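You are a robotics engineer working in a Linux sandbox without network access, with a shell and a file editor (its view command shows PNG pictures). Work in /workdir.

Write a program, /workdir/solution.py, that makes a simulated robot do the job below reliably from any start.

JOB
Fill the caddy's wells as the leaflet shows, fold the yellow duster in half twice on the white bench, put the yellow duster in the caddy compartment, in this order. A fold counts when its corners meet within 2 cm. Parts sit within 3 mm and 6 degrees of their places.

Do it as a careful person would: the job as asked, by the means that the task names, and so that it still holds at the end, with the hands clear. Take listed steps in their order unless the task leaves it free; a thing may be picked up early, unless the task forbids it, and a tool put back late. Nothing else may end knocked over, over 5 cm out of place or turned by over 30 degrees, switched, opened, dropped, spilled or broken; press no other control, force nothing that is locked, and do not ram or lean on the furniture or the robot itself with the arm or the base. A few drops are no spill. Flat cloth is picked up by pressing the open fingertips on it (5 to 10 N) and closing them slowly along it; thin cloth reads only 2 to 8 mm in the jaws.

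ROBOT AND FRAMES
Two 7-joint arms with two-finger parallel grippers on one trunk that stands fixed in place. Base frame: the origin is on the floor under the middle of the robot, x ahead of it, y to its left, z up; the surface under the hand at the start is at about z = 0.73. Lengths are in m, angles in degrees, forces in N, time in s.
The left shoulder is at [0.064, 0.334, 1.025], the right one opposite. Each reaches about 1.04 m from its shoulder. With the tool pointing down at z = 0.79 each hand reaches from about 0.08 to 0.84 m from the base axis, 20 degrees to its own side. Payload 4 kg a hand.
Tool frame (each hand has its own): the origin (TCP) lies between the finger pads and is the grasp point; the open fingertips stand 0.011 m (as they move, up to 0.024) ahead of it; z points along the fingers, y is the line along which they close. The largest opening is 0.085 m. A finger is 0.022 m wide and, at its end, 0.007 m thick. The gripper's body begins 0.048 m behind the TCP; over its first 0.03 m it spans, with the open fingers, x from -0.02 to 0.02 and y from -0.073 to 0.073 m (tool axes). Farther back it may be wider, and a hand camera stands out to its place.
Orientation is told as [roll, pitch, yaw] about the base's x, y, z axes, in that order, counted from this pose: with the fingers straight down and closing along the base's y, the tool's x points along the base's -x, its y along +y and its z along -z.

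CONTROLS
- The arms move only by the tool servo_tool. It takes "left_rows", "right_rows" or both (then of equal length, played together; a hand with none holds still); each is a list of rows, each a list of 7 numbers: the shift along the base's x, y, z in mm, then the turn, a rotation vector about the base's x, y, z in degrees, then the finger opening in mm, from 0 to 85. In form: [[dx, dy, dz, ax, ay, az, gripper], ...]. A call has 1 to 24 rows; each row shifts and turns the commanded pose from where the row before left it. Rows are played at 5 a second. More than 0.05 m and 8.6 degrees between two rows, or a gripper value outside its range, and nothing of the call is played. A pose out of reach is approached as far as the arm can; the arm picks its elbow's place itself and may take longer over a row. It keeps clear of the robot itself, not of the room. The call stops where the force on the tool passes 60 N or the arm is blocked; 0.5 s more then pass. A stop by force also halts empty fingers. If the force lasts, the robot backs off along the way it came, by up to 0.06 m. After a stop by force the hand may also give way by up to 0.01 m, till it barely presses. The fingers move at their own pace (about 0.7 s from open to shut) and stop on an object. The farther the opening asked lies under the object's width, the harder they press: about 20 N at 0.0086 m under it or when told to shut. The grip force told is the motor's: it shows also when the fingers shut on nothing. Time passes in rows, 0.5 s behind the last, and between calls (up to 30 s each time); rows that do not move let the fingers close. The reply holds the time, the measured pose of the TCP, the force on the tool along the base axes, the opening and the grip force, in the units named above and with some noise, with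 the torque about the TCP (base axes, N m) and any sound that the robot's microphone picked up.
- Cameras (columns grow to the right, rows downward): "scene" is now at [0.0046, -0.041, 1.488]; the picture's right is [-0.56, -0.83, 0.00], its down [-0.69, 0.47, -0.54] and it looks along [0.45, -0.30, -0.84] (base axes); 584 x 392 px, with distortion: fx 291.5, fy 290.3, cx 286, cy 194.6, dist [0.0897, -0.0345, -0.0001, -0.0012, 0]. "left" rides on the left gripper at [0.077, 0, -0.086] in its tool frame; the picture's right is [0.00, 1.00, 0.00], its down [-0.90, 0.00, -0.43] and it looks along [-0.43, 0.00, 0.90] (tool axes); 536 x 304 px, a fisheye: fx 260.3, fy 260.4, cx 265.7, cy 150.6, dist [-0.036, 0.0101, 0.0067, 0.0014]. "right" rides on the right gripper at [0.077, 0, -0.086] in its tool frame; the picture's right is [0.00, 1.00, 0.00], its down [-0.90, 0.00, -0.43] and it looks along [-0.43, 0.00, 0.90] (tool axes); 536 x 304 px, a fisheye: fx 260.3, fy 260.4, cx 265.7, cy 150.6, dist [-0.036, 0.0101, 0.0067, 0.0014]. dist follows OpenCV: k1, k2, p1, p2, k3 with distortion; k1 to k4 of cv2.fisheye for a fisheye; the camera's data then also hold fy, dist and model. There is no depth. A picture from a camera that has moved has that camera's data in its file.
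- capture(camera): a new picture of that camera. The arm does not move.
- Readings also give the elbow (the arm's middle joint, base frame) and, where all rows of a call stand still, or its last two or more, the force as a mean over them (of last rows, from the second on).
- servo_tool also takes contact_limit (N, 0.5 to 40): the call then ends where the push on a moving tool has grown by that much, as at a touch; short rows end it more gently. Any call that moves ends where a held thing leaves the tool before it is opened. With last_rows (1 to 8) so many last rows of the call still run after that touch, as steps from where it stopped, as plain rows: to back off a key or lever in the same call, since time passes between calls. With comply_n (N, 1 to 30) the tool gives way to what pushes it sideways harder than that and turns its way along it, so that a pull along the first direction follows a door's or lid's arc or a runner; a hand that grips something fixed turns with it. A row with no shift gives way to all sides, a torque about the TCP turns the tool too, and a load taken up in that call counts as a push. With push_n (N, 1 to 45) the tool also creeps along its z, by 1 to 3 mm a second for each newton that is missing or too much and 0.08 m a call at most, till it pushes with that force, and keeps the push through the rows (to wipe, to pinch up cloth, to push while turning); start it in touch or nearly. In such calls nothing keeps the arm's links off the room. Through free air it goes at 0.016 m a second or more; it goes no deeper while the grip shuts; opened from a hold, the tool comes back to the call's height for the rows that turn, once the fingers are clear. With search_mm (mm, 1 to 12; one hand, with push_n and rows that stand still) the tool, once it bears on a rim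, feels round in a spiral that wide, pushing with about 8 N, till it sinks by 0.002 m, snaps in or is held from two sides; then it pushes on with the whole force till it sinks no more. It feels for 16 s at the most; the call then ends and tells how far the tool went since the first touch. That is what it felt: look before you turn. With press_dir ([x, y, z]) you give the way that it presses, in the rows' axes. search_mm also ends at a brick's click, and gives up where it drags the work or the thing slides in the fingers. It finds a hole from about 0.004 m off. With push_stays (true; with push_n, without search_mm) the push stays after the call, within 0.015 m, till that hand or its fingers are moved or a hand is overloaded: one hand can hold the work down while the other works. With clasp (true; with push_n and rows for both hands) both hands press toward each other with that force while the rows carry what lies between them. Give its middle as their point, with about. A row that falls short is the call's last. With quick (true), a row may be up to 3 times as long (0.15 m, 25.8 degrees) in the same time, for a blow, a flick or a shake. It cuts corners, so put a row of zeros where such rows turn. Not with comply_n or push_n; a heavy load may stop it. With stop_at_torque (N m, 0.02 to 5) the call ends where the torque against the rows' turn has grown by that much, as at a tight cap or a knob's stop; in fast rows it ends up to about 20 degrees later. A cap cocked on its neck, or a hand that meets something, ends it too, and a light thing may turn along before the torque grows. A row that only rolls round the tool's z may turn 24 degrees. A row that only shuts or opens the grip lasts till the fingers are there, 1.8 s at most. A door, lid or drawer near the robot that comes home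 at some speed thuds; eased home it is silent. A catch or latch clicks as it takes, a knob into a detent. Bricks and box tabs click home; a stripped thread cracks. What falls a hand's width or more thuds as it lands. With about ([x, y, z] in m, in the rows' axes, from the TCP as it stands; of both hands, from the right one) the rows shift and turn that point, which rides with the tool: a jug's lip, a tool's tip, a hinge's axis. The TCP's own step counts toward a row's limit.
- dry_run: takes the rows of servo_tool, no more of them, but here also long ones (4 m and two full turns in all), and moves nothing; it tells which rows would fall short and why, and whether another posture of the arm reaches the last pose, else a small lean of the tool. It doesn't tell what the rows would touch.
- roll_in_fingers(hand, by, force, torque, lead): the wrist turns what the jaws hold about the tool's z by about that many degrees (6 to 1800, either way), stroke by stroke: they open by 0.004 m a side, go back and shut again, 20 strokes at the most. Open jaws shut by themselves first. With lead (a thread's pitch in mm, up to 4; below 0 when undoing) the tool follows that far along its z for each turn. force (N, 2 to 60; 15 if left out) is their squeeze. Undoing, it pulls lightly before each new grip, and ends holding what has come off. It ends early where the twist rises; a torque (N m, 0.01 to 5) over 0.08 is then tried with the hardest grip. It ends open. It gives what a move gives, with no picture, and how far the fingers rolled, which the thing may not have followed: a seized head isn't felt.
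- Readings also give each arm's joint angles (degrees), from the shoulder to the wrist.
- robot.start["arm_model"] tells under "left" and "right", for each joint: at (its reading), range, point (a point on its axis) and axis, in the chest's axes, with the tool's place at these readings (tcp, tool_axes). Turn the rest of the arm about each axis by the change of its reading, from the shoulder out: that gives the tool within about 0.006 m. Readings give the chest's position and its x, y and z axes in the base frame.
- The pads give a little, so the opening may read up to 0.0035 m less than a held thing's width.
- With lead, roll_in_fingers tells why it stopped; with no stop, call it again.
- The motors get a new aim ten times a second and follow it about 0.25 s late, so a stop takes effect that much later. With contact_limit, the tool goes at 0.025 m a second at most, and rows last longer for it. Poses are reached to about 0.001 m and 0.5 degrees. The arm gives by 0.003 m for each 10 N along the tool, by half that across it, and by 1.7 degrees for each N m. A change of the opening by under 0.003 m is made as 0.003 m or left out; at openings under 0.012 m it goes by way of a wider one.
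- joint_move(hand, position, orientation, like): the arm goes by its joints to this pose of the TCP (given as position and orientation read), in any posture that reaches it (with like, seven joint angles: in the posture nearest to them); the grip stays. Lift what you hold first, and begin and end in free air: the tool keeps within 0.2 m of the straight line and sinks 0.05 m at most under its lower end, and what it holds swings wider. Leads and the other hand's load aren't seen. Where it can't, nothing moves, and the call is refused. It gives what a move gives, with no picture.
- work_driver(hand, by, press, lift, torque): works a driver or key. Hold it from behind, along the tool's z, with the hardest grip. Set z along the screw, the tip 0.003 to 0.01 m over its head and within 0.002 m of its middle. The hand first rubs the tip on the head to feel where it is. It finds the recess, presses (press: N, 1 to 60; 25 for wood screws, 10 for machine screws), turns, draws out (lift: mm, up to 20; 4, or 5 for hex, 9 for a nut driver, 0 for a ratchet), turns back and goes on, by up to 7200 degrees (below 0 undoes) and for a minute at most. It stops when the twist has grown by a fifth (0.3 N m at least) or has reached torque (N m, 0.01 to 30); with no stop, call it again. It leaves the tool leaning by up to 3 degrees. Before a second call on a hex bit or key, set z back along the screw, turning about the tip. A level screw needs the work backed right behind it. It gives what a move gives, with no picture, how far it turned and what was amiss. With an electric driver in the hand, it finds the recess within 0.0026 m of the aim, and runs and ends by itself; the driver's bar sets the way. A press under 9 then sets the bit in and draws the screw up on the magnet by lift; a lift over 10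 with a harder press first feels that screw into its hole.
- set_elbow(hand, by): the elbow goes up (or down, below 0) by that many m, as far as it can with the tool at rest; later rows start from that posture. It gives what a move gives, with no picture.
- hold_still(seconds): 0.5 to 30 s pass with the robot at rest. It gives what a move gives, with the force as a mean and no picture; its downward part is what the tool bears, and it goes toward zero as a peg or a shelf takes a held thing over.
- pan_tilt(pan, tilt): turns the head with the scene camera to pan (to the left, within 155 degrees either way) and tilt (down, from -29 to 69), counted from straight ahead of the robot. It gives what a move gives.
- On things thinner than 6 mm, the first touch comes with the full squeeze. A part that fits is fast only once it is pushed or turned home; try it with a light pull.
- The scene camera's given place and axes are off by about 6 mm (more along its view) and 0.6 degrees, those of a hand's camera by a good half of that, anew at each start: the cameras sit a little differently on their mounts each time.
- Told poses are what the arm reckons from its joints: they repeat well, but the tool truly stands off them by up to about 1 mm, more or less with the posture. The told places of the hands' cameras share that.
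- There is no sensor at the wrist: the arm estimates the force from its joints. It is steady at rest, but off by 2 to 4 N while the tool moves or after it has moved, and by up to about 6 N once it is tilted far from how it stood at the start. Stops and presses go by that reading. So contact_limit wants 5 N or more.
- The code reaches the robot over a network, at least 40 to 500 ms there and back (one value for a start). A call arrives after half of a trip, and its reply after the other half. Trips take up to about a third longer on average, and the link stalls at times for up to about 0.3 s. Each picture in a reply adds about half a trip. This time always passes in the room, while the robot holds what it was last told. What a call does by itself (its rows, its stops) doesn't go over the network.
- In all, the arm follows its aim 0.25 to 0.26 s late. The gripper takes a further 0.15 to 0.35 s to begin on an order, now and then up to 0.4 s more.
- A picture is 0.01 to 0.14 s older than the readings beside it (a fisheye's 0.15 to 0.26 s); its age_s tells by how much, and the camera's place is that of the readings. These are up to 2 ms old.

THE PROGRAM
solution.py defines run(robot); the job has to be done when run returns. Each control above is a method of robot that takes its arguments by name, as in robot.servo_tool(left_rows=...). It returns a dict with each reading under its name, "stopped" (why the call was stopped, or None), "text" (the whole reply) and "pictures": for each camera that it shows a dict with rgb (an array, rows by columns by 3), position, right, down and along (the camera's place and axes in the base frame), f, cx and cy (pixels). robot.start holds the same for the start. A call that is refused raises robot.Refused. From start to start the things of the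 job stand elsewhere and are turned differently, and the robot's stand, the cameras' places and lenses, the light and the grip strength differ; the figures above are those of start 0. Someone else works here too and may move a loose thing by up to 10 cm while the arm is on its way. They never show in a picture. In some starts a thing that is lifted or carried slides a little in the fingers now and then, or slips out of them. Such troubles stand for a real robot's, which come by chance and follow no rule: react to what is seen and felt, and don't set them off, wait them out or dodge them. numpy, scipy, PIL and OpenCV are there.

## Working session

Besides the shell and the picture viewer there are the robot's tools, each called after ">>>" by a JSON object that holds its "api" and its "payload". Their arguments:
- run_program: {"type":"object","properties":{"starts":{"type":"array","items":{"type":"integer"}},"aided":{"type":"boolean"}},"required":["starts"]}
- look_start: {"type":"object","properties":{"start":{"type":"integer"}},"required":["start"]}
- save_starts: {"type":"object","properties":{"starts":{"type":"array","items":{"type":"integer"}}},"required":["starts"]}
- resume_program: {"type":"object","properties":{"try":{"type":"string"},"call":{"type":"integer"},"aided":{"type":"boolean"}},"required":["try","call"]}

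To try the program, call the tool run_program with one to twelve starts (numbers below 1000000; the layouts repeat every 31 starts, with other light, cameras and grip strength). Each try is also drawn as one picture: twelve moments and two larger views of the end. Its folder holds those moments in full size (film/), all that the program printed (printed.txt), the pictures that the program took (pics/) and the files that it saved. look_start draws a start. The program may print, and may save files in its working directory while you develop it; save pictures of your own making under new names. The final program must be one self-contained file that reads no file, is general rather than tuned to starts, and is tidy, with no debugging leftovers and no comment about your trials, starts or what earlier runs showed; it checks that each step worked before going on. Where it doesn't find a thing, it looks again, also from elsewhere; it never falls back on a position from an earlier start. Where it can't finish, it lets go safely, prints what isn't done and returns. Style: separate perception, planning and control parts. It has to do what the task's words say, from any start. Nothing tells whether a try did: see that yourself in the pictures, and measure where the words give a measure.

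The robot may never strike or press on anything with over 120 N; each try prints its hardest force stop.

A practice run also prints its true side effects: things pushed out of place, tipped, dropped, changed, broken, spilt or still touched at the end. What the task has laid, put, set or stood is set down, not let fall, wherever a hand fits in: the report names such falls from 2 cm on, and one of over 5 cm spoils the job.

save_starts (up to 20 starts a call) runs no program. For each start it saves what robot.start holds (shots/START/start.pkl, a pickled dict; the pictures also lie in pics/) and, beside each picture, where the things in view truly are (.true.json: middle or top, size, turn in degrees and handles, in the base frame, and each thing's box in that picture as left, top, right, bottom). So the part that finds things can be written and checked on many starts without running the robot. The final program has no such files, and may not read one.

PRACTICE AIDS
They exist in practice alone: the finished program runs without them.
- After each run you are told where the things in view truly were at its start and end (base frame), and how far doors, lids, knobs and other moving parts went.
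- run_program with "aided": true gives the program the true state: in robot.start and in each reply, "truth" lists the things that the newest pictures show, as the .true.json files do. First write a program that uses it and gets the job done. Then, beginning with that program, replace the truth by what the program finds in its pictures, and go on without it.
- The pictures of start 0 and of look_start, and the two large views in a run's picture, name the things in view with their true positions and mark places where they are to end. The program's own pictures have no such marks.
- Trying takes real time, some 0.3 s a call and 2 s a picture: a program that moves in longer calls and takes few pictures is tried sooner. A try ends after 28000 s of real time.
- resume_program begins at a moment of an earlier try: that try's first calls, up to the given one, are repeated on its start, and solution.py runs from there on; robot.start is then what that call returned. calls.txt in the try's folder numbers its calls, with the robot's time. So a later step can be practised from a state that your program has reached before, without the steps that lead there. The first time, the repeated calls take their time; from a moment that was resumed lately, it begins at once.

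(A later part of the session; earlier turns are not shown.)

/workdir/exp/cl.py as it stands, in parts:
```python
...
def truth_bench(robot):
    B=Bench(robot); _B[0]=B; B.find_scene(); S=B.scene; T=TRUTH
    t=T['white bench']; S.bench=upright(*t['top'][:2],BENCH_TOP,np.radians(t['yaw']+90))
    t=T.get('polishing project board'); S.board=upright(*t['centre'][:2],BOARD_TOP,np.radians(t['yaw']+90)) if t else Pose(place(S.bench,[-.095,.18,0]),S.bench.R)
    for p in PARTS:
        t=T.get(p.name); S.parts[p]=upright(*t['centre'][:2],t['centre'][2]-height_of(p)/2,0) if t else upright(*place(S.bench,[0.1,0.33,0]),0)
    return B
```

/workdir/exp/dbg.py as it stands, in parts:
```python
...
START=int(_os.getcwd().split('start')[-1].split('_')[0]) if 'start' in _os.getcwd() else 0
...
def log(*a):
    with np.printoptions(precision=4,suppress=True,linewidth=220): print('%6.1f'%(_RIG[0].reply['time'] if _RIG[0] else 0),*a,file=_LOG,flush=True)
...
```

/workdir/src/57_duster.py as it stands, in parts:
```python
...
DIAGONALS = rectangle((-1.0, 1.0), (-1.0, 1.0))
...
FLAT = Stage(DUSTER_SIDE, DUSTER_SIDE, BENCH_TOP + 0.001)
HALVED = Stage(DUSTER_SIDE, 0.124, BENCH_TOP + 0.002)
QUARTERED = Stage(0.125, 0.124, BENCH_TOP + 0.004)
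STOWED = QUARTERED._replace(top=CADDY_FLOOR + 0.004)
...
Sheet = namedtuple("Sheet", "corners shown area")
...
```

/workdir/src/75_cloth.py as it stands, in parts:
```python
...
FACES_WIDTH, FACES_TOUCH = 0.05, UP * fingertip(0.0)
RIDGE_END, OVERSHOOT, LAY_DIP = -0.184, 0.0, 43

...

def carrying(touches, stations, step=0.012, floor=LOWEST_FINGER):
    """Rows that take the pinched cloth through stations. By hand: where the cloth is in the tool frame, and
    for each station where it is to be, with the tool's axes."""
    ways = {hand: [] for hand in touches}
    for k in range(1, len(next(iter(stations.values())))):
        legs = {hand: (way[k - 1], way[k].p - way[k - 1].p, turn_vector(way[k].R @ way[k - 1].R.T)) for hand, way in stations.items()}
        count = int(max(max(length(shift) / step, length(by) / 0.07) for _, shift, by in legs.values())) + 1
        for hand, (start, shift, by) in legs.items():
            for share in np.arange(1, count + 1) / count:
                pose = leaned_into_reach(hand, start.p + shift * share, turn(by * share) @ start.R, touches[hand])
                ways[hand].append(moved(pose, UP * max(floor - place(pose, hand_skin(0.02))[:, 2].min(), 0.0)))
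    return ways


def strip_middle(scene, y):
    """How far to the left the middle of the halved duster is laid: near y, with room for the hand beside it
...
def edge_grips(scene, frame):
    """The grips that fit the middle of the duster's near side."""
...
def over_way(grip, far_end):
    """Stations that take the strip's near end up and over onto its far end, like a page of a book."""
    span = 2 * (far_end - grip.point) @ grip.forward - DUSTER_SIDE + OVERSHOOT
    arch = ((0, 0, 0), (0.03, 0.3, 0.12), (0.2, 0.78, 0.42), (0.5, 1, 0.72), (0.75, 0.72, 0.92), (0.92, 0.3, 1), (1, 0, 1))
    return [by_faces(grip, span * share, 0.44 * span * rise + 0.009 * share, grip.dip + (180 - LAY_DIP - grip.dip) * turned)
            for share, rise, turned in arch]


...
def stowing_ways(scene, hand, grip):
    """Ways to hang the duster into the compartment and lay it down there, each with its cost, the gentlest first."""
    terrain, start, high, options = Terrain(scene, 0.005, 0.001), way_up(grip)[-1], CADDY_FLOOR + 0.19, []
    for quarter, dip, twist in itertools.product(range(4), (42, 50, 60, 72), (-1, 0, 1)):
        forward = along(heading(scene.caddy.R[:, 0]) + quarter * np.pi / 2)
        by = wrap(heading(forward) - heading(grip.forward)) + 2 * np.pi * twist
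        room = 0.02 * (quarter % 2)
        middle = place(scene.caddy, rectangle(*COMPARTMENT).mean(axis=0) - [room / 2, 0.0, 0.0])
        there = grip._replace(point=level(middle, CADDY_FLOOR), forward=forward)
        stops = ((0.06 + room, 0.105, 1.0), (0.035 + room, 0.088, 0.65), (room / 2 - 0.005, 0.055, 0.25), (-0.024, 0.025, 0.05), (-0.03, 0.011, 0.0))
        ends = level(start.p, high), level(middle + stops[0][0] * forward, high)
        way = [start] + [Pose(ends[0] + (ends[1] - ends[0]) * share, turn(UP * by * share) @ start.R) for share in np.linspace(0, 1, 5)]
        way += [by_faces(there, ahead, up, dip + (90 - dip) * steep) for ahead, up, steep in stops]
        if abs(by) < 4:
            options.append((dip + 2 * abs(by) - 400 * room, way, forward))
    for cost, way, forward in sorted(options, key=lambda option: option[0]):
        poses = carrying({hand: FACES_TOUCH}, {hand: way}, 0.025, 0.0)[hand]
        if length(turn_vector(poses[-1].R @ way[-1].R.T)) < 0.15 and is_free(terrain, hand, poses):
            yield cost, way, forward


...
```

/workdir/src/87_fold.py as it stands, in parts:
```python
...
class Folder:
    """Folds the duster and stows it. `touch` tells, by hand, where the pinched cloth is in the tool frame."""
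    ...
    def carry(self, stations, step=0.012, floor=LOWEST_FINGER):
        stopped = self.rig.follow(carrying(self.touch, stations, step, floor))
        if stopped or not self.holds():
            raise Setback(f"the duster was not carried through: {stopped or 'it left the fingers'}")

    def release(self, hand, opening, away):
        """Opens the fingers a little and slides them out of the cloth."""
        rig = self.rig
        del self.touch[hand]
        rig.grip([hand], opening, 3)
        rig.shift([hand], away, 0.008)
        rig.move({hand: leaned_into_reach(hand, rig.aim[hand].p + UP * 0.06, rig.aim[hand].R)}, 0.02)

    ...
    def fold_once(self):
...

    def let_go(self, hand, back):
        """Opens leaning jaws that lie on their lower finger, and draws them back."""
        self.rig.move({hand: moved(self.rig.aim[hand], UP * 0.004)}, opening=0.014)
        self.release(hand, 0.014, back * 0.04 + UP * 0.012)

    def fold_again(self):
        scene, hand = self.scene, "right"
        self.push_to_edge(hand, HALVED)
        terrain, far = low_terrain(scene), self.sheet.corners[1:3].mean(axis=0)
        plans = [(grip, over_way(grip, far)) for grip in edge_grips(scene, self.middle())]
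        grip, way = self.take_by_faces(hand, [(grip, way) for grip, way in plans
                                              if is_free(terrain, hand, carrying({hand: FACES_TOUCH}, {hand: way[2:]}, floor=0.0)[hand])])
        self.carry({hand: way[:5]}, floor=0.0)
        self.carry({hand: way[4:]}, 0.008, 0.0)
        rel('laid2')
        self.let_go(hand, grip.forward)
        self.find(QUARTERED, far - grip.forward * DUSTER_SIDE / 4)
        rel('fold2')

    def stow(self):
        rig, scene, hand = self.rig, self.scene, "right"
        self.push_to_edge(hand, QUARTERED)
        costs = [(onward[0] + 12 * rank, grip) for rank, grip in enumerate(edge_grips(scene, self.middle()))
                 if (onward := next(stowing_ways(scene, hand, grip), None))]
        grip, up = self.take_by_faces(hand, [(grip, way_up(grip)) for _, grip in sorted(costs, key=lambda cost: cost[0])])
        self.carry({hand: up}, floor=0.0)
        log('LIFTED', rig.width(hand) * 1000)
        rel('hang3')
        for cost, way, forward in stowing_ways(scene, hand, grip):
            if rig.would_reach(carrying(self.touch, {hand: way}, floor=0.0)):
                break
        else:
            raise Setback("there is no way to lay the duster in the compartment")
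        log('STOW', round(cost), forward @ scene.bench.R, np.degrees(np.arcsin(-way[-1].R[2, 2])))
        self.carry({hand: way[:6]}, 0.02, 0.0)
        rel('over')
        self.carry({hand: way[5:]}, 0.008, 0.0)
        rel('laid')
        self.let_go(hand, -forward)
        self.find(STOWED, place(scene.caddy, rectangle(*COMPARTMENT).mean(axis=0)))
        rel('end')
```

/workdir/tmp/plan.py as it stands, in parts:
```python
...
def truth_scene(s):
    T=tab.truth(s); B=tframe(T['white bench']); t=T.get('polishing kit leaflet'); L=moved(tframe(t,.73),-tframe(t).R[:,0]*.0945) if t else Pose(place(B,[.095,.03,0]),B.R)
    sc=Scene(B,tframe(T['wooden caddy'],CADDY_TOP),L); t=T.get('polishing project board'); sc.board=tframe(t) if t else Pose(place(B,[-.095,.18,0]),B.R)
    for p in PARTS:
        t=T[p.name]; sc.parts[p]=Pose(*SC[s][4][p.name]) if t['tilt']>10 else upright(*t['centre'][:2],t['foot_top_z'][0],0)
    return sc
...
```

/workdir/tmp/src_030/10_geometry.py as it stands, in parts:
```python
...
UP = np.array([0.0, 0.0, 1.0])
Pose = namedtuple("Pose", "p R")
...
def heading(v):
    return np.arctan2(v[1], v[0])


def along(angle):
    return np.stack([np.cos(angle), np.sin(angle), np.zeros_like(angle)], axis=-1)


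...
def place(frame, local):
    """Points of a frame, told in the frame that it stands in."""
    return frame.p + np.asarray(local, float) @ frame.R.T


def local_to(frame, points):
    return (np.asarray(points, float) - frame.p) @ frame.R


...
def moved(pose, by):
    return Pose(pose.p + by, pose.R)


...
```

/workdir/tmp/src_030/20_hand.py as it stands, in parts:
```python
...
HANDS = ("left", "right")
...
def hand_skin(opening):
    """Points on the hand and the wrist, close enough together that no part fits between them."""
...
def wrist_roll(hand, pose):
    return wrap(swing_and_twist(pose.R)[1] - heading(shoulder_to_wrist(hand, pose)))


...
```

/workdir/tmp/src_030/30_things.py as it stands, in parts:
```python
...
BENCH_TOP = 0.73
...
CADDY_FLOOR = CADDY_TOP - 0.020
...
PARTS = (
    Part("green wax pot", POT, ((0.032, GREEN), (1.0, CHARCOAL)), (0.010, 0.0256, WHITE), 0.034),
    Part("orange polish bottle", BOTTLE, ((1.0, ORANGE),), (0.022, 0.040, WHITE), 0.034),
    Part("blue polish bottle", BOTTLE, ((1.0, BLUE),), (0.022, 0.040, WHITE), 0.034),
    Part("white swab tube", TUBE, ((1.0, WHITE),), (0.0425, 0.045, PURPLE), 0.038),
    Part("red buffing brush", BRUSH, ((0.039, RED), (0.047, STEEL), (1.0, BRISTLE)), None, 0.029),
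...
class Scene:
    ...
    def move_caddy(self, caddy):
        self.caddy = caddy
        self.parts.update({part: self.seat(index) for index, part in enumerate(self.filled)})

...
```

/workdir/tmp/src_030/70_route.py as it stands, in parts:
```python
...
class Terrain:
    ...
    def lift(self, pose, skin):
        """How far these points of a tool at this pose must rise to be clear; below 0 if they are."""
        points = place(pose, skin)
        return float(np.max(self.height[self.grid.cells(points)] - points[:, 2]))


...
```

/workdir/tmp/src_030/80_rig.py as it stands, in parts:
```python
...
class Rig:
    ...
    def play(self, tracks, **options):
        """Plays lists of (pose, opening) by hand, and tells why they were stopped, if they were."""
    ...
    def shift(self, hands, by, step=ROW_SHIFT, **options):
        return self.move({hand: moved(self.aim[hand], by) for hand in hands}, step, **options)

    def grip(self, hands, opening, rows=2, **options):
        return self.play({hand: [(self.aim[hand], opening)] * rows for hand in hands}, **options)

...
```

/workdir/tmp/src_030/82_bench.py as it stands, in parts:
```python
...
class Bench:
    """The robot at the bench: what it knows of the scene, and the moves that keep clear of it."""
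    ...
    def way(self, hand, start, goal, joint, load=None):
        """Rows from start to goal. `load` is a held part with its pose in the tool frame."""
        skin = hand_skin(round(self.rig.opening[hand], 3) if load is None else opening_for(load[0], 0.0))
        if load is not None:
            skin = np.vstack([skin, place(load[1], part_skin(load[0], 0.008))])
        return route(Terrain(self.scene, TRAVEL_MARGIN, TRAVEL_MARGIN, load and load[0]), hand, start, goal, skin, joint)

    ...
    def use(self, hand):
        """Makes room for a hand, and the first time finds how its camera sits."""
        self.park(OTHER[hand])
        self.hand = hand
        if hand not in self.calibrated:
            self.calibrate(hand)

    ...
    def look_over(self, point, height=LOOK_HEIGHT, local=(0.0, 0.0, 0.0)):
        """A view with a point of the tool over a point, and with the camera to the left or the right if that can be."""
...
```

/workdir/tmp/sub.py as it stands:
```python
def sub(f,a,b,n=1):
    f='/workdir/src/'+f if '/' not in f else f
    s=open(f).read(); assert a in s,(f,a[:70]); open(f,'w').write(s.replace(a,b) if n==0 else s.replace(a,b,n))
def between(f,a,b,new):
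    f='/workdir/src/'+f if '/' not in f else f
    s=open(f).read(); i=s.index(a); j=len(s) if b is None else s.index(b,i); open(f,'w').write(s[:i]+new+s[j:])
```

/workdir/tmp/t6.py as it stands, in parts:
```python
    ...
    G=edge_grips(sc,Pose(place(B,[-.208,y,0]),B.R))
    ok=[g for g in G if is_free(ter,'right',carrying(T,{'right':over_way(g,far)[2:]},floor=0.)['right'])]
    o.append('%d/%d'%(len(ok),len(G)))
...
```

```bash
cd /workdir && PYTHONPATH=tmp python3 - <<'P'
from sub import *
f='75_cloth.py'
sub(f,'''                ways[hand].append(moved(pose, UP * max(floor - place(pose, hand_skin(0.02))[:, 2].min(), 0.0)))''','''                ways[hand].append(moved(pose, UP * max(floor - lowest(pose, 0.003), 0.0)))''')
sub(f,'def carrying(','''def lowest(pose, opening):
    """How high the hand's lowest point is."""
    return place(pose, hand_skin(opening))[:, 2].min()


def carrying(''')
sub(f,'+ 0.009 * share','+ 0.004 * share')
sub(f,'(-0.03, 0.011, 0.0))','(-0.03, 0.006, 0.0))')
sub(f,'poses = carrying({hand: FACES_TOUCH}, {hand: way}, 0.025, 0.0)[hand]','poses = carrying({hand: FACES_TOUCH}, {hand: way}, 0.025, CADDY_FLOOR + 0.004)[hand]')
f='87_fold.py'
sub(f,'''        rig.grip([hand], opening, 3)
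        rig.shift([hand], away, 0.008)''','''        rise = max(lowest(rig.aim[hand], 0.003) - lowest(rig.aim[hand], opening), 0.0)
        rig.play({hand: [(moved(rig.aim[hand], UP * rise), opening)] * 3})
        rig.shift([hand], away, 0.008)''')
between(f,'    def let_go','    def fold_again','')
sub(f,'self.carry({hand: way[4:]}, 0.008, 0.0)','self.carry({hand: way[4:]}, 0.008, BENCH_TOP + 0.0055)')
sub(f,'self.let_go(hand, grip.forward)','self.release(hand, 0.012, grip.forward * 0.04 + UP * SWEEP_RISE)')
sub(f,'self.carry({hand: way[5:]}, 0.008, 0.0)','self.carry({hand: way[5:]}, 0.008, CADDY_FLOOR + 0.003)')
sub(f,'self.let_go(hand, -forward)','self.release(hand, 0.016, -forward * 0.04 + UP * 0.012)')
sub('75_cloth.py','RIDGE_END, OVERSHOOT, LAY_DIP = -0.184, 0.0, 43','RIDGE_END, OVERSHOOT, LAY_DIP, SWEEP_RISE = -0.184, 0.0, 43, 0.003')
sub('/workdir/tmp/t6.py','floor=0.)','floor=.734)')
sub(f,'{hand: way[2:]}, floor=0.0)[hand])])','{hand: way[2:]})[hand])])')
P
cat > tmp/t10.py <<'E'
from ik import *
import dev
sc=truth_scene(9); sc.filled=list(PARTS); sc.move_caddy(sc.caddy); B=sc.bench
y=strip_middle(sc,-.125)+.056
G=edge_grips(sc,Pose(place(B,[-.208,y,0]),B.R)); print([g[2:] for g in G])
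_f=dev.is_free
def f(t,h,w):
    r=[wrist_roll(h,p) for p in w]; print('  free',np.degrees([max(map(abs,r)),abs(np.diff(r)).max()]).round(),round(max(t.lift(p,hand_skin(.008)) for p in w[::-2])*1000),(w[-1].R[:,2]@B.R).round(2)); return _f(t,h,w)
dev.is_free=f
for g in G[:1]: print(len(list(dev.stowing_ways(sc,'right',g))))
E
python3 tmp/t10.py;  python3 tmp/t6.py 0 1 2 3 5 6 9 10 12 19 24 28
```

```text
[(18, -1, 12), (28, -1, 12)]
  free [45.  5.] 44 [-0.21  0.73 -0.65]
  free [177. 352.] 4 [ 0.21 -0.73 -0.65]
  free [45.  6.] 36 [-0.21  0.63 -0.75]
  free [177. 352.] -1 [ 0.21 -0.63 -0.75]
  free [179. 351.] 66 [-0.73 -0.21 -0.65]
  free [71.  3.] 66 [-0.73 -0.21 -0.65]
  free [45.  7.] 27 [-0.21  0.49 -0.85]
  free [177. 352.] -2 [ 0.21 -0.49 -0.85]
  free [179. 351.] 54 [-0.63 -0.21 -0.75]
  free [68.  4.] 54 [-0.63 -0.21 -0.75]
  free [179. 351.] 41 [-0.49 -0.21 -0.85]
  free [65.  4.] 41 [-0.49 -0.21 -0.85]
  free [45.  5.] 14 [-0.21  0.3  -0.93]
  free [177. 352.] -2 [ 0.21 -0.3  -0.93]
  free [179. 351.] 21 [-0.3  -0.21 -0.93]
  free [60.  4.] 21 [-0.3  -0.21 -0.93]
0
0 -0.2 push 0B | 3/3 | (18, -1, 12) yaw12 lay41 mg (6, 4, 10) e0 | (28, -1, 0) mg (6, 4, 1) e0 dir 90 dip 50
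1 -0.2 push 0B | 4/4 | (18, -1, 0) yaw0 lay43 mg (6, 4, 1) e0 | (18, -1, 0) mg (6, 4, 1) e0 dir 88 dip 50
2 -0.12 push 0F | 8/8 | (18, -1, 0) yaw0 lay69 mg (8, 4, 14) e0 | (18, -1, 0) mg (8, 4, 9) e0 dir 90 dip 50
3 -0.12 push 14F | 8/8 | (18, -1, 0) yaw0 lay76 mg (8, 4, 23) e0 | (18, -1, 0) mg (8, 4, 14) e0 dir 90 dip 50
5 -0.22 push -9B | 8/8 | (18, -1, 0) yaw0 lay67 mg (23, 2, 35) e0 | (18, -1, 0) mg (21, 4, 98) e0 dir 6 dip 50
6 -0.12 push 0F | 8/8 | (18, -1, 0) yaw0 lay69 mg (8, 4, 14) e0 | (18, -1, 0) mg (8, 4, 9) e0 dir -4 dip 50
9 -0.23 push 0B | 2/2 | (18, -1, 12) yaw12 lay41 mg (6, 4, 7) e0
10 -0.14 push 7F | 8/8 | (18, -1, 0) yaw0 lay74 mg (8, 4, 19) e0 | (18, -1, 0) mg (8, 4, 12) e0 dir 91 dip 50
12 -0.2 push 0B | 3/3 | (18, -1, 12) yaw12 lay41 mg (6, 4, 10) e0 | (28, -1, 0) mg (6, 4, 1) e0 dir 94 dip 50
19 -0.21 push -8B | 8/8 | (18, -1, 0) yaw0 lay67 mg (22, 2, 37) e0 | (18, -1, 0) mg (22, 2, 22) e0 dir 101 dip 41
24 -0.12 push 0F | 8/8 | (18, -1, 0) yaw0 lay69 mg (8, 4, 14) e0 | (18, -1, 0) mg (8, 4, 9) e0 dir -4 dip 50
28 -0.12 push 1F | 8/8 | (18, -1, 0) yaw0 lay75 mg (8, 4, 14) e0 | (18, -1, 0) mg (8, 4, 9) e0 dir 0 dip 50
```

```bash
cd /workdir && PYTHONPATH=tmp python3 - <<'P'
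from sub import *
f='75_cloth.py'
sub(f,'''    for quarter, dip, twist in itertools.product(range(4), (42, 50, 60, 72), (-1, 0, 1)):
        forward = along(heading(scene.caddy.R[:, 0]) + quarter * np.pi / 2)''','''    for quarter, off, dip, twist in itertools.product(range(4), {0, grip.askew}, (42, 50, 60, 72), (-1, 0, 1)):
        forward = along(heading(scene.caddy.R[:, 0]) + np.radians(90 * quarter - off))''')
sub(f,'dip + 2 * abs(by) - 400 * room','dip + off + 2 * abs(by) - 400 * room')
P
python3 tmp/t6.py 9 15 27 0 17 25
cat > exp/c1.py <<'E'
VAR={0:(-0.184,0.033),1:(-0.16,0.033),9:(-0.184,0.027),12:(-0.16,0.027),
     2:(-0.184,0.033),3:(-0.16,0.033),5:(-0.184,0.027),6:(-0.16,0.027),10:(-0.184,0.033),13:(-0.16,0.040)}
RIDGE_END,OVERHANG=VAR[START%31]
def run2(robot):
    log('VAR',VAR[START%31]); B=truth_bench(robot); F=Folder(B)
    F.fold_once(); F.fold_again(); F.stow(); log('DONE')
E
cat > tmp/smoke.py <<'E'
from plan import *
import dev,fake
dev.log=lambda *a:None; dev.rel=lambda *a:print(a[0],end=' '); dev.MM=lambda p:0
class Fk(fake.Fake):
    def servo_tool(s,**a):
        o=super().servo_tool(**a)
        for h in HANDS: o[h+'_gripper_width']=max(o[h+'_gripper_width'],0.004)
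        return o
for s in map(int,sys.argv[1:]):
    B=Bench(Fk(s)); B.scene=sc=truth_scene(s); sc.filled=list(PARTS); sc.move_caddy(sc.caddy); B.calibrated=set(HANDS); F=Folder(B); ys=strip_middle(sc,-0.125)+.056; n={HALVED:0,QUARTERED:0,FLAT:0,STOWED:0}
    def find(stage,near):
        B.use('right'); B.look_over(near,BENCH_TOP,(-0.035,0,.2)); n[stage]+=1
        c={HALVED:[-.19 if n[stage]<2 else -.208,ys,0],QUARTERED:[-.145 if n[stage]<2 else -.27,ys,0]}.get(stage,local_to(sc.bench,near)*[1,1,0])
        F.sheet=Sheet(place(sc.bench,DIAGONALS*[stage.depth/2,stage.width/2,0]+c),np.ones(4,bool),None)
    F.find=find; F.glance=lambda *a:None; dev.flanks=lambda *a:np.zeros(2); B.rig.look=lambda c:None
    F.fold_once(); F.fold_again(); F.stow(); print(s,round(B.rig.reply['time']))
E
python3 tmp/smoke.py 0 2 9; ./build.sh exp/dbg.py exp/cl.py exp/c1.py
```

```text
9 -0.23 push 0B | 2/2 | (18, -1, 12) yaw12 lay41 mg (6, 4, 7) e0 | (18, -1, 12) mg (6, 4, 4) e0 dir 96 dip 48
15 -0.23 push 0B | 2/2 | (18, -1, 12) yaw12 lay41 mg (6, 4, 7) e0 | (18, -1, 12) mg (6, 4, 4) e0 dir 96 dip 48
27 -0.23 push 0B | 2/2 | (18, -1, 12) yaw12 lay41 mg (6, 4, 7) e0 | (18, -1, 12) mg (6, 4, 4) e0 dir 96 dip 48
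0 -0.2 push 0B | 3/3 | (18, -1, 12) yaw12 lay41 mg (6, 4, 10) e0 | (18, -1, 12) mg (6, 4, 6) e0 dir 96 dip 48
17 -0.2 push 0B | 3/3 | (18, -1, 12) yaw12 lay41 mg (6, 4, 10) e0 | (18, -1, 12) mg (6, 4, 6) e0 dir 99 dip 48
25 -0.2 push 0B | 3/3 | (18, -1, 12) yaw12 lay41 mg (6, 4, 10) e0 | (18, -1, 12) mg (6, 4, 6) e0 dir 96 dip 48
dragged flat pinched fold1 swung pushed low clamped laid2 fold2 pushed low clamped hang3 over laid end 0 192
flat pinched fold1 swung pushed low clamped laid2 fold2 pushed low clamped hang3 over laid end 2 173
dragged flat pinched fold1 swung pushed low clamped laid2 fold2 pushed low clamped hang3 over laid end 9 192
2365 solution.py
```

>>> {"api": "run_program", "payload": {"starts": [0,1,9,12,2,3,5,6,10,13], "aided": true}}

```text
start 0: the program ran to its end; ended at 239 s after 147 calls; force stops 0; side effects: none; picture: runs/031_start0/film.png
truly, at the start (base frame, m): wooden caddy middle [0.359, -0.197, 0.752], turned -90.0 degrees; green wax pot middle [0.449, -0.031, 0.752], turned -7.0 degrees; orange polish bottle middle [0.666, -0.066, 0.768], turned 56.0 degrees; blue polish bottle middle [0.438, -0.352, 0.768], turned -85.0 degrees; white swab tube middle [0.556, -0.043, 0.764], turned -9.0 degrees; red buffing brush middle [0.605, -0.049, 0.766], turned -137.0 degrees; yellow duster middle [0.426, -0.558, 0.73], its own corners [[0.309, -0.417, 0.731], [0.285, -0.665, 0.731], [0.535, -0.692, 0.731], [0.559, -0.444, 0.731]], 100% lying open; white bench top [0.497, -0.377, 0.73], turned -90.0 degrees; caddy compartment top [0.333, -0.197, 0.745], turned -90.0 degrees; polishing project board middle [0.402, -0.197, 0.734], turned -90.0 degrees; polishing kit leaflet middle [0.686, -0.347, 0.863], turned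 -90.0 degrees; primer can middle [0.717, -0.677, 0.809], turned -105.0 degrees
truly, at the end (base frame, m): wooden caddy middle [0.359, -0.197, 0.752], turned -90.0 degrees; green wax pot middle [0.449, -0.031, 0.752], turned -7.0 degrees; orange polish bottle middle [0.666, -0.066, 0.768], turned 56.0 degrees; blue polish bottle middle [0.438, -0.352, 0.768], turned -85.0 degrees; white swab tube middle [0.556, -0.043, 0.764], turned -9.0 degrees; red buffing brush middle [0.605, -0.049, 0.766], turned -137.0 degrees; yellow duster middle [0.298, -0.516, 0.731], its own corners [[0.168, -0.561, 0.718], [0.413, -0.591, 0.732], [0.41, -0.589, 0.731], [0.168, -0.551, 0.717]], 53% lying open; white bench top [0.497, -0.377, 0.73], turned -90.0 degrees; caddy compartment top [0.333, -0.197, 0.745], turned -90.0 degrees; polishing project board middle [0.402, -0.197, 0.734], turned -90.0 degrees; polishing kit leaflet middle [0.686, -0.347, 0.863], turned -90.0 degrees

start 1: the program ran to its end; ended at 303 s after 171 calls; force stops 0; side effects: none; picture: runs/031_start1/film.png
truly, at the start (base frame, m): wooden caddy middle [0.352, -0.287, 0.752], turned 88.0 degrees; green wax pot middle [0.541, -0.376, 0.752], turned 41.0 degrees; orange polish bottle middle [0.411, -0.096, 0.777], turned -179.0 degrees; blue polish bottle middle [0.642, -0.033, 0.768], turned 83.0 degrees; white swab tube middle [0.521, -0.048, 0.764], turned -32.0 degrees; red buffing brush middle [0.354, -0.093, 0.775], turned -44.0 degrees; yellow duster middle [0.419, -0.504, 0.73], its own corners [[0.291, -0.373, 0.731], [0.286, -0.622, 0.731], [0.539, -0.629, 0.731], [0.543, -0.38, 0.73]], 100% lying open; white bench top [0.497, -0.377, 0.73], turned -90.0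 degrees; caddy compartment top [0.378, -0.288, 0.745], turned 88.0 degrees; polishing project board middle [0.385, -0.198, 0.734], turned -88.0 degrees; light switch rocker middle [0.784, -0.2, 1.193], turned to 7.0 degrees (shut -7.0, open 7.0); primer can middle [0.717, -0.677, 0.809], turned -105.0 degrees; polishing kit leaflet middle [0.686, -0.347, 0.863], turned -90.0 degrees; door lever middle [0.822, 0.161, 1.021], turned to -0.0 degrees (shut 0.0, open 40.0)
truly, at the end (base frame, m): wooden caddy middle [0.352, -0.287, 0.752], turned 88.0 degrees; green wax pot middle [0.497, -0.415, 0.752], turned 26.0 degrees; orange polish bottle middle [0.411, -0.096, 0.777], turned -179.0 degrees; blue polish bottle middle [0.642, -0.033, 0.768], turned 83.0 degrees; white swab tube middle [0.521, -0.048, 0.764], turned -32.0 degrees; red buffing brush middle [0.354, -0.093, 0.775], turned -44.0 degrees; yellow duster middle [0.32, -0.517, 0.733], its own corners [[0.188, -0.557, 0.731], [0.433, -0.592, 0.731], [0.432, -0.589, 0.731], [0.189, -0.55, 0.731]], 50% lying open; white bench top [0.497, -0.377, 0.73], turned -90.0 degrees; caddy compartment top [0.378, -0.288, 0.745], turned 88.0 degrees; polishing kit leaflet middle [0.686, -0.347, 0.863], turned -90.0 degrees; primer can middle [0.717, -0.677, 0.809], turned -105.0 degrees; polishing project board middle [0.385, -0.198, 0.734], turned -88.0 degrees; silicone tub middle [0.697, -0.857, 0.78], turned -76.0 degrees
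truly, parts that move: light switch rocker turns from -7 (shut) to 7 (open) degrees: 7 at the start, 7 to 7 on the way, 7 at the end; door lever turns from 0 (shut) to 40 (open) degrees: -0 at the start, -0 to -0 on the way, -0 at the end

start 9: the program ran to its end; ended at 166 s after 90 calls; force stops 0; side effects: none; picture: runs/031_start9/film.png
truly, at the start (base frame, m): wooden caddy middle [0.359, -0.147, 0.752], turned -90.0 degrees; green wax pot middle [0.631, -0.03, 0.752], turned 121.0 degrees; orange polish bottle middle [0.544, -0.193, 0.777], turned -107.0 degrees; blue polish bottle middle [0.548, -0.304, 0.768], turned 176.0 degrees; white swab tube middle [0.49, -0.303, 0.764], turned 134.0 degrees; red buffing brush middle [0.547, 0.034, 0.766], turned 18.0 degrees; yellow duster middle [0.434, -0.493, 0.73], its own corners [[0.301, -0.368, 0.731], [0.306, -0.617, 0.731], [0.558, -0.614, 0.731], [0.553, -0.365, 0.731]], 100% lying open; white bench top [0.497, -0.327, 0.73], turned -90.0 degrees; caddy compartment top [0.333, -0.147, 0.745], turned -90.0 degrees; primer can middle [0.717, -0.627, 0.809], turned -105.0 degrees; polishing project board middle [0.402, -0.147, 0.734], turned -90.0 degrees; polishing kit leaflet middle [0.686, -0.297, 0.863], turned -90.0 degrees; silicone tub middle [0.697, -0.807, 0.78], turned -76.0 degrees
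truly, at the end (base frame, m): wooden caddy middle [0.359, -0.147, 0.752], turned -90.0 degrees; green wax pot middle [0.631, -0.03, 0.752], turned 121.0 degrees; orange polish bottle middle [0.544, -0.193, 0.777], turned -107.0 degrees; blue polish bottle middle [0.548, -0.304, 0.768], turned 176.0 degrees; white swab tube middle [0.49, -0.303, 0.764], turned 134.0 degrees; red buffing brush middle [0.547, 0.034, 0.766], turned 18.0 degrees; yellow duster middle [0.298, -0.497, 0.731], its own corners [[0.168, -0.544, 0.719], [0.414, -0.57, 0.732], [0.412, -0.567, 0.731], [0.168, -0.534, 0.719]], 53% lying open; white bench top [0.497, -0.327, 0.73], turned -90.0 degrees; caddy compartment top [0.333, -0.147, 0.745], turned -90.0 degrees; primer can middle [0.717, -0.627, 0.809], turned -105.0 degrees; polishing project board middle [0.402, -0.147, 0.734], turned -90.0 degrees

start 12: the program ran to its end; ended at 275 s after 167 calls; force stops 0; side effects: none; picture: runs/031_start12/film.png
truly, at the start (base frame, m): wooden caddy middle [0.361, -0.156, 0.752], turned -86.0 degrees; green wax pot middle [0.54, -0.376, 0.752], turned 121.0 degrees; orange polish bottle middle [0.397, -0.323, 0.777], turned -166.0 degrees; blue polish bottle middle [0.558, -0.096, 0.777], turned -123.0 degrees; white swab tube middle [0.526, -0.252, 0.773], turned -177.0 degrees; red buffing brush middle [0.695, -0.056, 0.766], turned -179.0 degrees; yellow duster middle [0.418, -0.571, 0.73], its own corners [[0.281, -0.45, 0.731], [0.294, -0.699, 0.731], [0.546, -0.688, 0.731], [0.533, -0.44, 0.731]], 100% lying open; white bench top [0.497, -0.377, 0.73], turned -90.0 degrees; caddy compartment top [0.335, -0.158, 0.745], turned -86.0 degrees; polishing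 project board middle [0.402, -0.197, 0.734], turned -90.0 degrees; polishing kit leaflet middle [0.686, -0.347, 0.863], turned -90.0 degrees; door lever middle [0.822, 0.162, 1.021], turned to -0.0 degrees (shut 0.0, open 40.0)
truly, at the end (base frame, m): wooden caddy middle [0.361, -0.156, 0.752], turned -86.0 degrees; green wax pot middle [0.54, -0.376, 0.752], turned 121.0 degrees; orange polish bottle middle [0.397, -0.323, 0.777], turned -166.0 degrees; blue polish bottle middle [0.558, -0.096, 0.777], turned -123.0 degrees; white swab tube middle [0.526, -0.252, 0.773], turned -177.0 degrees; red buffing brush middle [0.695, -0.056, 0.766], turned -179.0 degrees; yellow duster middle [0.322, -0.516, 0.731], its own corners [[0.186, -0.554, 0.731], [0.431, -0.598, 0.732], [0.428, -0.595, 0.731], [0.188, -0.544, 0.731]], 53% lying open; white bench top [0.497, -0.377, 0.73], turned -90.0 degrees; caddy compartment top [0.335, -0.158, 0.745], turned -86.0 degrees; polishing kit leaflet middle [0.686, -0.347, 0.863], turned -90.0 degrees; primer can middle [0.717, -0.677, 0.809], turned -105.0 degrees; polishing project board middle [0.402, -0.197, 0.734], turned -90.0 degrees; silicone tub middle [0.697, -0.857, 0.78], turned -76.0 degrees
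truly, parts that move: door lever turns from 0 (shut) to 40 (open) degrees: -0 at the start, -0 to -0 on the way, -0 at the end

start 2: the program ran to its end; ended at 285 s after 194 calls; force stops 0; side effects: none; picture: runs/031_start2/film.png
truly, at the start (base frame, m): wooden caddy middle [0.429, 0.079, 0.752], turned -45.0 degrees; green wax pot middle [0.595, 0.13, 0.761], turned 44.0 degrees; orange polish bottle middle [0.691, 0.091, 0.769], turned 111.0 degrees; blue polish bottle middle [0.387, 0.252, 0.768], turned -53.0 degrees; white swab tube middle [0.528, 0.381, 0.764], turned 61.0 degrees; red buffing brush middle [0.641, 0.055, 0.766], turned 117.0 degrees; yellow duster middle [0.687, -0.095, 0.73], its own corners [[0.504, -0.093, 0.731], [0.678, -0.273, 0.731], [0.861, -0.099, 0.731], [0.688, 0.08, 0.73]], 100% lying open; white bench top [0.653, 0.049, 0.73], turned -45.0 degrees; caddy compartment top [0.41, 0.061, 0.745], turned -45.0 degrees; polishing project board middle [0.459, 0.11, 0.734], turned -45.0 degrees; polishing kit leaflet middle [0.766, 0.204, 0.863], turned -45.0 degrees; door lever middle [0.503, 0.66, 1.021], turned to -0.0 degrees (shut 0.0, open 40.0)
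truly, at the end (base frame, m): wooden caddy middle [0.429, 0.079, 0.752], turned -45.0 degrees; green wax pot middle [0.595, 0.13, 0.761], turned 44.0 degrees; orange polish bottle middle [0.691, 0.09, 0.768], turned 111.0 degrees; blue polish bottle middle [0.387, 0.252, 0.768], turned -53.0 degrees; white swab tube middle [0.528, 0.381, 0.764], turned 61.0 degrees; red buffing brush middle [0.641, 0.055, 0.766], turned 117.0 degrees; yellow duster middle [0.562, -0.137, 0.731], its own corners [[0.499, -0.261, 0.721], [0.695, -0.109, 0.732], [0.693, -0.107, 0.731], [0.496, -0.256, 0.721]], 53% lying open; white bench top [0.653, 0.049, 0.73], turned -45.0 degrees; caddy compartment top [0.41, 0.061, 0.745], turned -45.0 degrees; door lever middle [0.503, 0.66, 1.021], turned to -0.0 degrees (shut 0.0, open 40.0); polishing project board middle [0.459, 0.11, 0.734], turned -45.0 degrees; light switch rocker middle [0.731, 0.377, 1.193], turned to 7.0 degrees (shut -7.0, open 7.0); polishing kit leaflet middle [0.766, 0.204, 0.863], turned -45.0 degrees
truly, parts that move: door lever turns from 0 (shut) to 40 (open) degrees: -0 at the start, -0 to -0 on the way, -0 at the end; light switch rocker turns from -7 (shut) to 7 (open) degrees: 7 at the start, 7 to 7 on the way, 7 at the end

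start 3: the program ran to its end; ended at 231 s after 122 calls; force stops 0; side effects: none; picture: runs/031_start3/film.png
truly, at the start (base frame, m): wooden caddy middle [0.499, 0.15, 0.752], turned -45.0 degrees; green wax pot middle [0.642, 0.446, 0.752], turned -157.0 degrees; orange polish bottle middle [0.726, 0.141, 0.768], turned 148.0 degrees; blue polish bottle middle [0.539, 0.412, 0.768], turned 24.0 degrees; white swab tube middle [0.697, 0.222, 0.773], turned -72.0 degrees; red buffing brush middle [0.6, 0.298, 0.775], turned -128.0 degrees; yellow duster middle [0.758, -0.025, 0.73], its own corners [[0.575, -0.023, 0.731], [0.749, -0.202, 0.731], [0.932, -0.029, 0.731], [0.758, 0.151, 0.731]], 100% lying open; white bench top [0.724, 0.12, 0.73], turned -45.0 degrees; caddy compartment top [0.481, 0.132, 0.745], turned -45.0 degrees; polishing project board middle [0.53, 0.18, 0.734], turned -45.0 degrees; light switch rocker middle [0.802, 0.448, 1.193], turned to 7.0 degrees (shut -7.0, open 7.0); polishing kit leaflet middle [0.836, 0.275, 0.863], turned -45.0 degrees; door lever middle [0.573, 0.731, 1.021], turned to -0.0 degrees (shut 0.0, open 40.0)
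truly, at the end (base frame, m): wooden caddy middle [0.499, 0.15, 0.752], turned -45.0 degrees; green wax pot middle [0.642, 0.446, 0.752], turned -157.0 degrees; orange polish bottle middle [0.726, 0.141, 0.768], turned 148.0 degrees; blue polish bottle middle [0.539, 0.412, 0.768], turned 24.0 degrees; white swab tube middle [0.697, 0.222, 0.773], turned -72.0 degrees; red buffing brush middle [0.6, 0.298, 0.775], turned -128.0 degrees; yellow duster middle [0.627, -0.059, 0.731], its own corners [[0.558, -0.18, 0.721], [0.762, -0.04, 0.732], [0.759, -0.039, 0.731], [0.552, -0.173, 0.722]], 53% lying open; white bench top [0.724, 0.12, 0.73], turned -45.0 degrees; caddy compartment top [0.481, 0.132, 0.745], turned -45.0 degrees; polishing project board middle [0.53, 0.18, 0.734], turned -45.0 degrees; door middle [0.369, 0.935, 0.999], turned to 0.0 degrees (shut 0.0, open 100.0); door lever middle [0.573, 0.731, 1.021], turned to -0.0 degrees (shut 0.0, open 40.0)
truly, parts that move: light switch rocker turns from -7 (shut) to 7 (open) degrees: 7 at the start, 7 to 7 on the way, 7 at the end; door lever turns from 0 (shut) to 40 (open) degrees: -0 at the start, -0 to -0 on the way, -0 at the end; door turns from 0 (shut) to 100 (open) degrees: 0 at the start, 0 to 0 on the way, 0 at the end

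start 5: the program ran to its end; ended at 284 s after 156 calls; force stops 0; side effects: none; picture: runs/031_start5/film.png
truly, at the start (base frame, m): wooden caddy middle [0.524, -0.027, 0.752], turned 52.0 degrees; green wax pot middle [0.4, 0.176, 0.761], turned -137.0 degrees; orange polish bottle middle [0.674, 0.102, 0.777], turned -123.0 degrees; blue polish bottle middle [0.454, 0.232, 0.777], turned -1.0 degrees; white swab tube middle [0.554, 0.341, 0.764], turned 157.0 degrees; red buffing brush middle [0.437, 0.125, 0.775], turned -113.0 degrees; yellow duster middle [0.723, -0.131, 0.73], its own corners [[0.54, -0.129, 0.731], [0.713, -0.308, 0.731], [0.897, -0.135, 0.731], [0.723, 0.045, 0.731]], 100% lying open; white bench top [0.689, 0.014, 0.73], turned -45.0 degrees; caddy compartment top [0.545, -0.043, 0.745], turned 52.0 degrees; light switch rocker middle [0.766, 0.342, 1.193], turned to 7.0 degrees (shut -7.0, open 7.0); polishing project board middle [0.479, 0.078, 0.734], turned -46.0 degrees; polishing kit leaflet middle [0.801, 0.169, 0.863], turned -45.0 degrees; door lever middle [0.538, 0.625, 1.021], turned to -0.0 degrees (shut 0.0, open 40.0)
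truly, at the end (base frame, m): wooden caddy middle [0.524, -0.027, 0.752], turned 52.0 degrees; green wax pot middle [0.4, 0.176, 0.761], turned -137.0 degrees; orange polish bottle middle [0.674, 0.102, 0.777], turned -123.0 degrees; blue polish bottle middle [0.454, 0.232, 0.777], turned -1.0 degrees; white swab tube middle [0.554, 0.341, 0.764], turned 157.0 degrees; red buffing brush middle [0.437, 0.125, 0.775], turned -113.0 degrees; yellow duster middle [0.555, -0.046, 0.75], its own corners [[0.634, -0.013, 0.746], [0.646, -0.028, 0.746], [0.636, -0.053, 0.746], [0.621, -0.015, 0.748]], 30% lying open; white bench top [0.689, 0.014, 0.73], turned -45.0 degrees; caddy compartment top [0.545, -0.043, 0.745], turned 52.0 degrees; polishing project board middle [0.479, 0.078, 0.734], turned -46.0 degrees; door lever middle [0.538, 0.625, 1.021], turned to -0.0 degrees (shut 0.0, open 40.0); polishing kit leaflet middle [0.801, 0.169, 0.863], turned -45.0 degrees; light switch rocker middle [0.766, 0.342, 1.193], turned to 7.0 degrees (shut -7.0, open 7.0); door middle [0.334, 0.829, 0.999], turned to 0.0 degrees (shut 0.0, open 100.0)
truly, parts that move: light switch rocker turns from -7 (shut) to 7 (open) degrees: 7 at the start, 7 to 7 on the way, 7 at the end; door lever turns from 0 (shut) to 40 (open) degrees: -0 at the start, -0 to -0 on the way, -0 at the end; door turns from 0 (shut) to 100 (open) degrees: 0 at the start, 0 to 0 on the way, 0 at the end

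start 6: the program ran to its end; ended at 218 s after 136 calls; force stops 0; side effects: none; picture: runs/031_start6/film.png
truly, at the start (base frame, m): wooden caddy middle [0.395, 0.069, 0.752], turned -139.0 degrees; green wax pot middle [0.518, 0.237, 0.761], turned -45.0 degrees; orange polish bottle middle [0.68, 0.077, 0.744], turned 38.0 degrees; blue polish bottle middle [0.637, 0.041, 0.768], turned -30.0 degrees; white swab tube middle [0.513, 0.354, 0.764], turned 151.0 degrees; red buffing brush middle [0.574, 0.421, 0.766], turned 15.0 degrees; yellow duster middle [0.696, -0.146, 0.73], its own corners [[0.514, -0.165, 0.731], [0.707, -0.323, 0.731], [0.869, -0.13, 0.731], [0.676, 0.027, 0.731]], 100% lying open; white bench top [0.653, 0.049, 0.73], turned -45.0 degrees; caddy compartment top [0.378, 0.089, 0.745], turned -139.0 degrees; polishing project board middle [0.459, 0.11, 0.734], turned -45.0 degrees; polishing kit leaflet middle [0.766, 0.204, 0.863], turned -45.0 degrees; door lever middle [0.503, 0.66, 1.021], turned to -0.0 degrees (shut 0.0, open 40.0)
truly, at the end (base frame, m): wooden caddy middle [0.395, 0.069, 0.752], turned -139.0 degrees; green wax pot middle [0.518, 0.237, 0.761], turned -45.0 degrees; orange polish bottle middle [0.68, 0.077, 0.744], turned 38.0 degrees; blue polish bottle middle [0.637, 0.041, 0.768], turned -30.0 degrees; white swab tube middle [0.513, 0.354, 0.764], turned 151.0 degrees; red buffing brush middle [0.574, 0.421, 0.766], turned 15.0 degrees; yellow duster middle [0.602, -0.147, 0.732], its own corners [[0.535, -0.27, 0.731], [0.737, -0.125, 0.732], [0.733, -0.125, 0.731], [0.529, -0.262, 0.731]], 53% lying open; white bench top [0.653, 0.049, 0.73], turned -45.0 degrees;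 caddy compartment top [0.378, 0.089, 0.745], turned -139.0 degrees; polishing kit leaflet middle [0.766, 0.204, 0.863], turned -45.0 degrees; door lever middle [0.503, 0.66, 1.021], turned to -0.0 degrees (shut 0.0, open 40.0); primer can middle [1.021, -0.007, 0.809], turned -60.0 degrees; polishing project board middle [0.459, 0.11, 0.734], turned -45.0 degrees; light switch rocker middle [0.731, 0.377, 1.193], turned to 7.0 degrees (shut -7.0, open 7.0); silicone tub middle [1.134, -0.149, 0.78], turned -31.0 degrees
truly, parts that move: door lever turns from 0 (shut) to 40 (open) degrees: -0 at the start, -0 to -0 on the way, -0 at the end; light switch rocker turns from -7 (shut) to 7 (open) degrees: 7 at the start, 7 to 7 on the way, 7 at the end

start 10: the program ran to its end; ended at 344 s after 189 calls; force stops 0; side effects: none; picture: runs/031_start10/film.png
truly, at the start (base frame, m): wooden caddy middle [0.483, 0.09, 0.752], turned 137.0 degrees; green wax pot middle [0.581, 0.247, 0.761], turned 18.0 degrees; orange polish bottle middle [0.729, 0.122, 0.768], turned -156.0 degrees; blue polish bottle middle [0.477, 0.358, 0.768], turned -59.0 degrees; white swab tube middle [0.554, 0.303, 0.773], turned 163.0 degrees; red buffing brush middle [0.559, 0.419, 0.766], turned 62.0 degrees; yellow duster middle [0.732, -0.137, 0.73], its own corners [[0.549, -0.132, 0.731], [0.719, -0.314, 0.731], [0.905, -0.144, 0.731], [0.735, 0.038, 0.731]], 100% lying open; white bench top [0.689, 0.085, 0.73], turned -45.0 degrees; caddy compartment top [0.501, 0.109, 0.745], turned 137.0 degrees; polishing project board middle [0.494, 0.145, 0.734], turned -45.0 degrees; light switch rocker middle [0.766, 0.413, 1.193], turned to 7.0 degrees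 (shut -7.0, open 7.0); polishing kit leaflet middle [0.801, 0.239, 0.863], turned -45.0 degrees
truly, at the end (base frame, m): wooden caddy middle [0.483, 0.09, 0.752], turned 137.0 degrees; green wax pot middle [0.581, 0.247, 0.761], turned 18.0 degrees; orange polish bottle middle [0.729, 0.122, 0.768], turned -156.0 degrees; blue polish bottle middle [0.477, 0.358, 0.768], turned -59.0 degrees; white swab tube middle [0.554, 0.303, 0.773], turned 164.0 degrees; red buffing brush middle [0.559, 0.419, 0.766], turned 62.0 degrees; yellow duster middle [0.5, 0.122, 0.751], its own corners [[0.483, 0.204, 0.747], [0.481, 0.199, 0.746], [0.499, 0.204, 0.746], [0.493, 0.197, 0.748]], 26% lying open; white bench top [0.689, 0.085, 0.73], turned -45.0 degrees; caddy compartment top [0.501, 0.109, 0.745], turned 137.0 degrees; polishing project board middle [0.494, 0.145, 0.734], turned -45.0 degrees; polishing kit leaflet middle [0.801, 0.239, 0.863], turned -45.0 degrees; door middle [0.334, 0.899, 0.999], turned to 0.0 degrees (shut 0.0, open 100.0); door lever middle [0.538, 0.695, 1.021], turned to -0.0 degrees (shut 0.0, open 40.0)
truly, parts that move: light switch rocker turns from -7 (shut) to 7 (open) degrees: 7 at the start, 7 to 7 on the way, 7 at the end; door turns from 0 (shut) to 100 (open) degrees: 0 at the start, 0 to 0 on the way, 0 at the end; door lever turns from 0 (shut) to 40 (open) degrees: -0 at the start, -0 to -0 on the way, -0 at the end

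start 13: the program ran to its end; ended at 340 s after 199 calls; force stops 0; side effects: none; picture: runs/031_start13/film.png
truly, at the start (base frame, m): wooden caddy middle [0.457, -0.042, 0.752], turned -37.0 degrees; green wax pot middle [0.618, 0.072, 0.761], turned 21.0 degrees; orange polish bottle middle [0.717, 0.004, 0.768], turned -50.0 degrees; blue polish bottle middle [0.511, 0.173, 0.777], turned -45.0 degrees; white swab tube middle [0.524, 0.262, 0.764], turned -98.0 degrees; red buffing brush middle [0.609, 0.258, 0.766], turned -169.0 degrees; yellow duster middle [0.74, -0.233, 0.73], its own corners [[0.558, -0.212, 0.731], [0.712, -0.408, 0.731], [0.912, -0.254, 0.731], [0.758, -0.058, 0.731]], 100% lying open; white bench top [0.689, -0.057, 0.73], turned -45.0 degrees; caddy compartment top [0.441, -0.063, 0.745], turned -37.0 degrees; polishing project board middle [0.494, 0.004, 0.734], turned -45.0 degrees; door lever middle [0.538, 0.554, 1.021], turned to -0.0 degrees (shut 0.0, open 40.0); polishing kit leaflet middle [0.801, 0.098, 0.863], turned -45.0 degrees
truly, at the end (base frame, m): wooden caddy middle [0.457, -0.042, 0.752], turned -37.0 degrees; green wax pot middle [0.618, 0.072, 0.761], turned 21.0 degrees; orange polish bottle middle [0.717, 0.004, 0.768], turned -50.0 degrees; blue polish bottle middle [0.511, 0.173, 0.777], turned -45.0 degrees; white swab tube middle [0.524, 0.262, 0.764], turned -98.0 degrees; red buffing brush middle [0.609, 0.258, 0.766], turned -169.0 degrees; yellow duster middle [0.427, -0.067, 0.752], its own corners [[0.418, 0.016, 0.747], [0.412, 0.012, 0.746], [0.406, 0.006, 0.747], [0.417, 0.005, 0.748]], 23% lying open; white bench top [0.689, -0.057, 0.73], turned -45.0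 degrees; caddy compartment top [0.441, -0.063, 0.745], turned -37.0 degrees; polishing project board middle [0.494, 0.004, 0.734], turned -45.0 degrees; door lever middle [0.538, 0.554, 1.021], turned to -0.0 degrees (shut 0.0, open 40.0); polishing kit leaflet middle [0.801, 0.098, 0.863], turned -45.0 degrees; light switch rocker middle [0.766, 0.271, 1.193], turned to 7.0 degrees (shut -7.0, open 7.0)
truly, parts that move: door lever turns from 0 (shut) to 40 (open) degrees: -0 at the start, -0 to -0 on the way, -0 at the end; light switch rocker turns from -7 (shut) to 7 (open) degrees: 7 at the start, 7 to 7 on the way, 7 at the end
```

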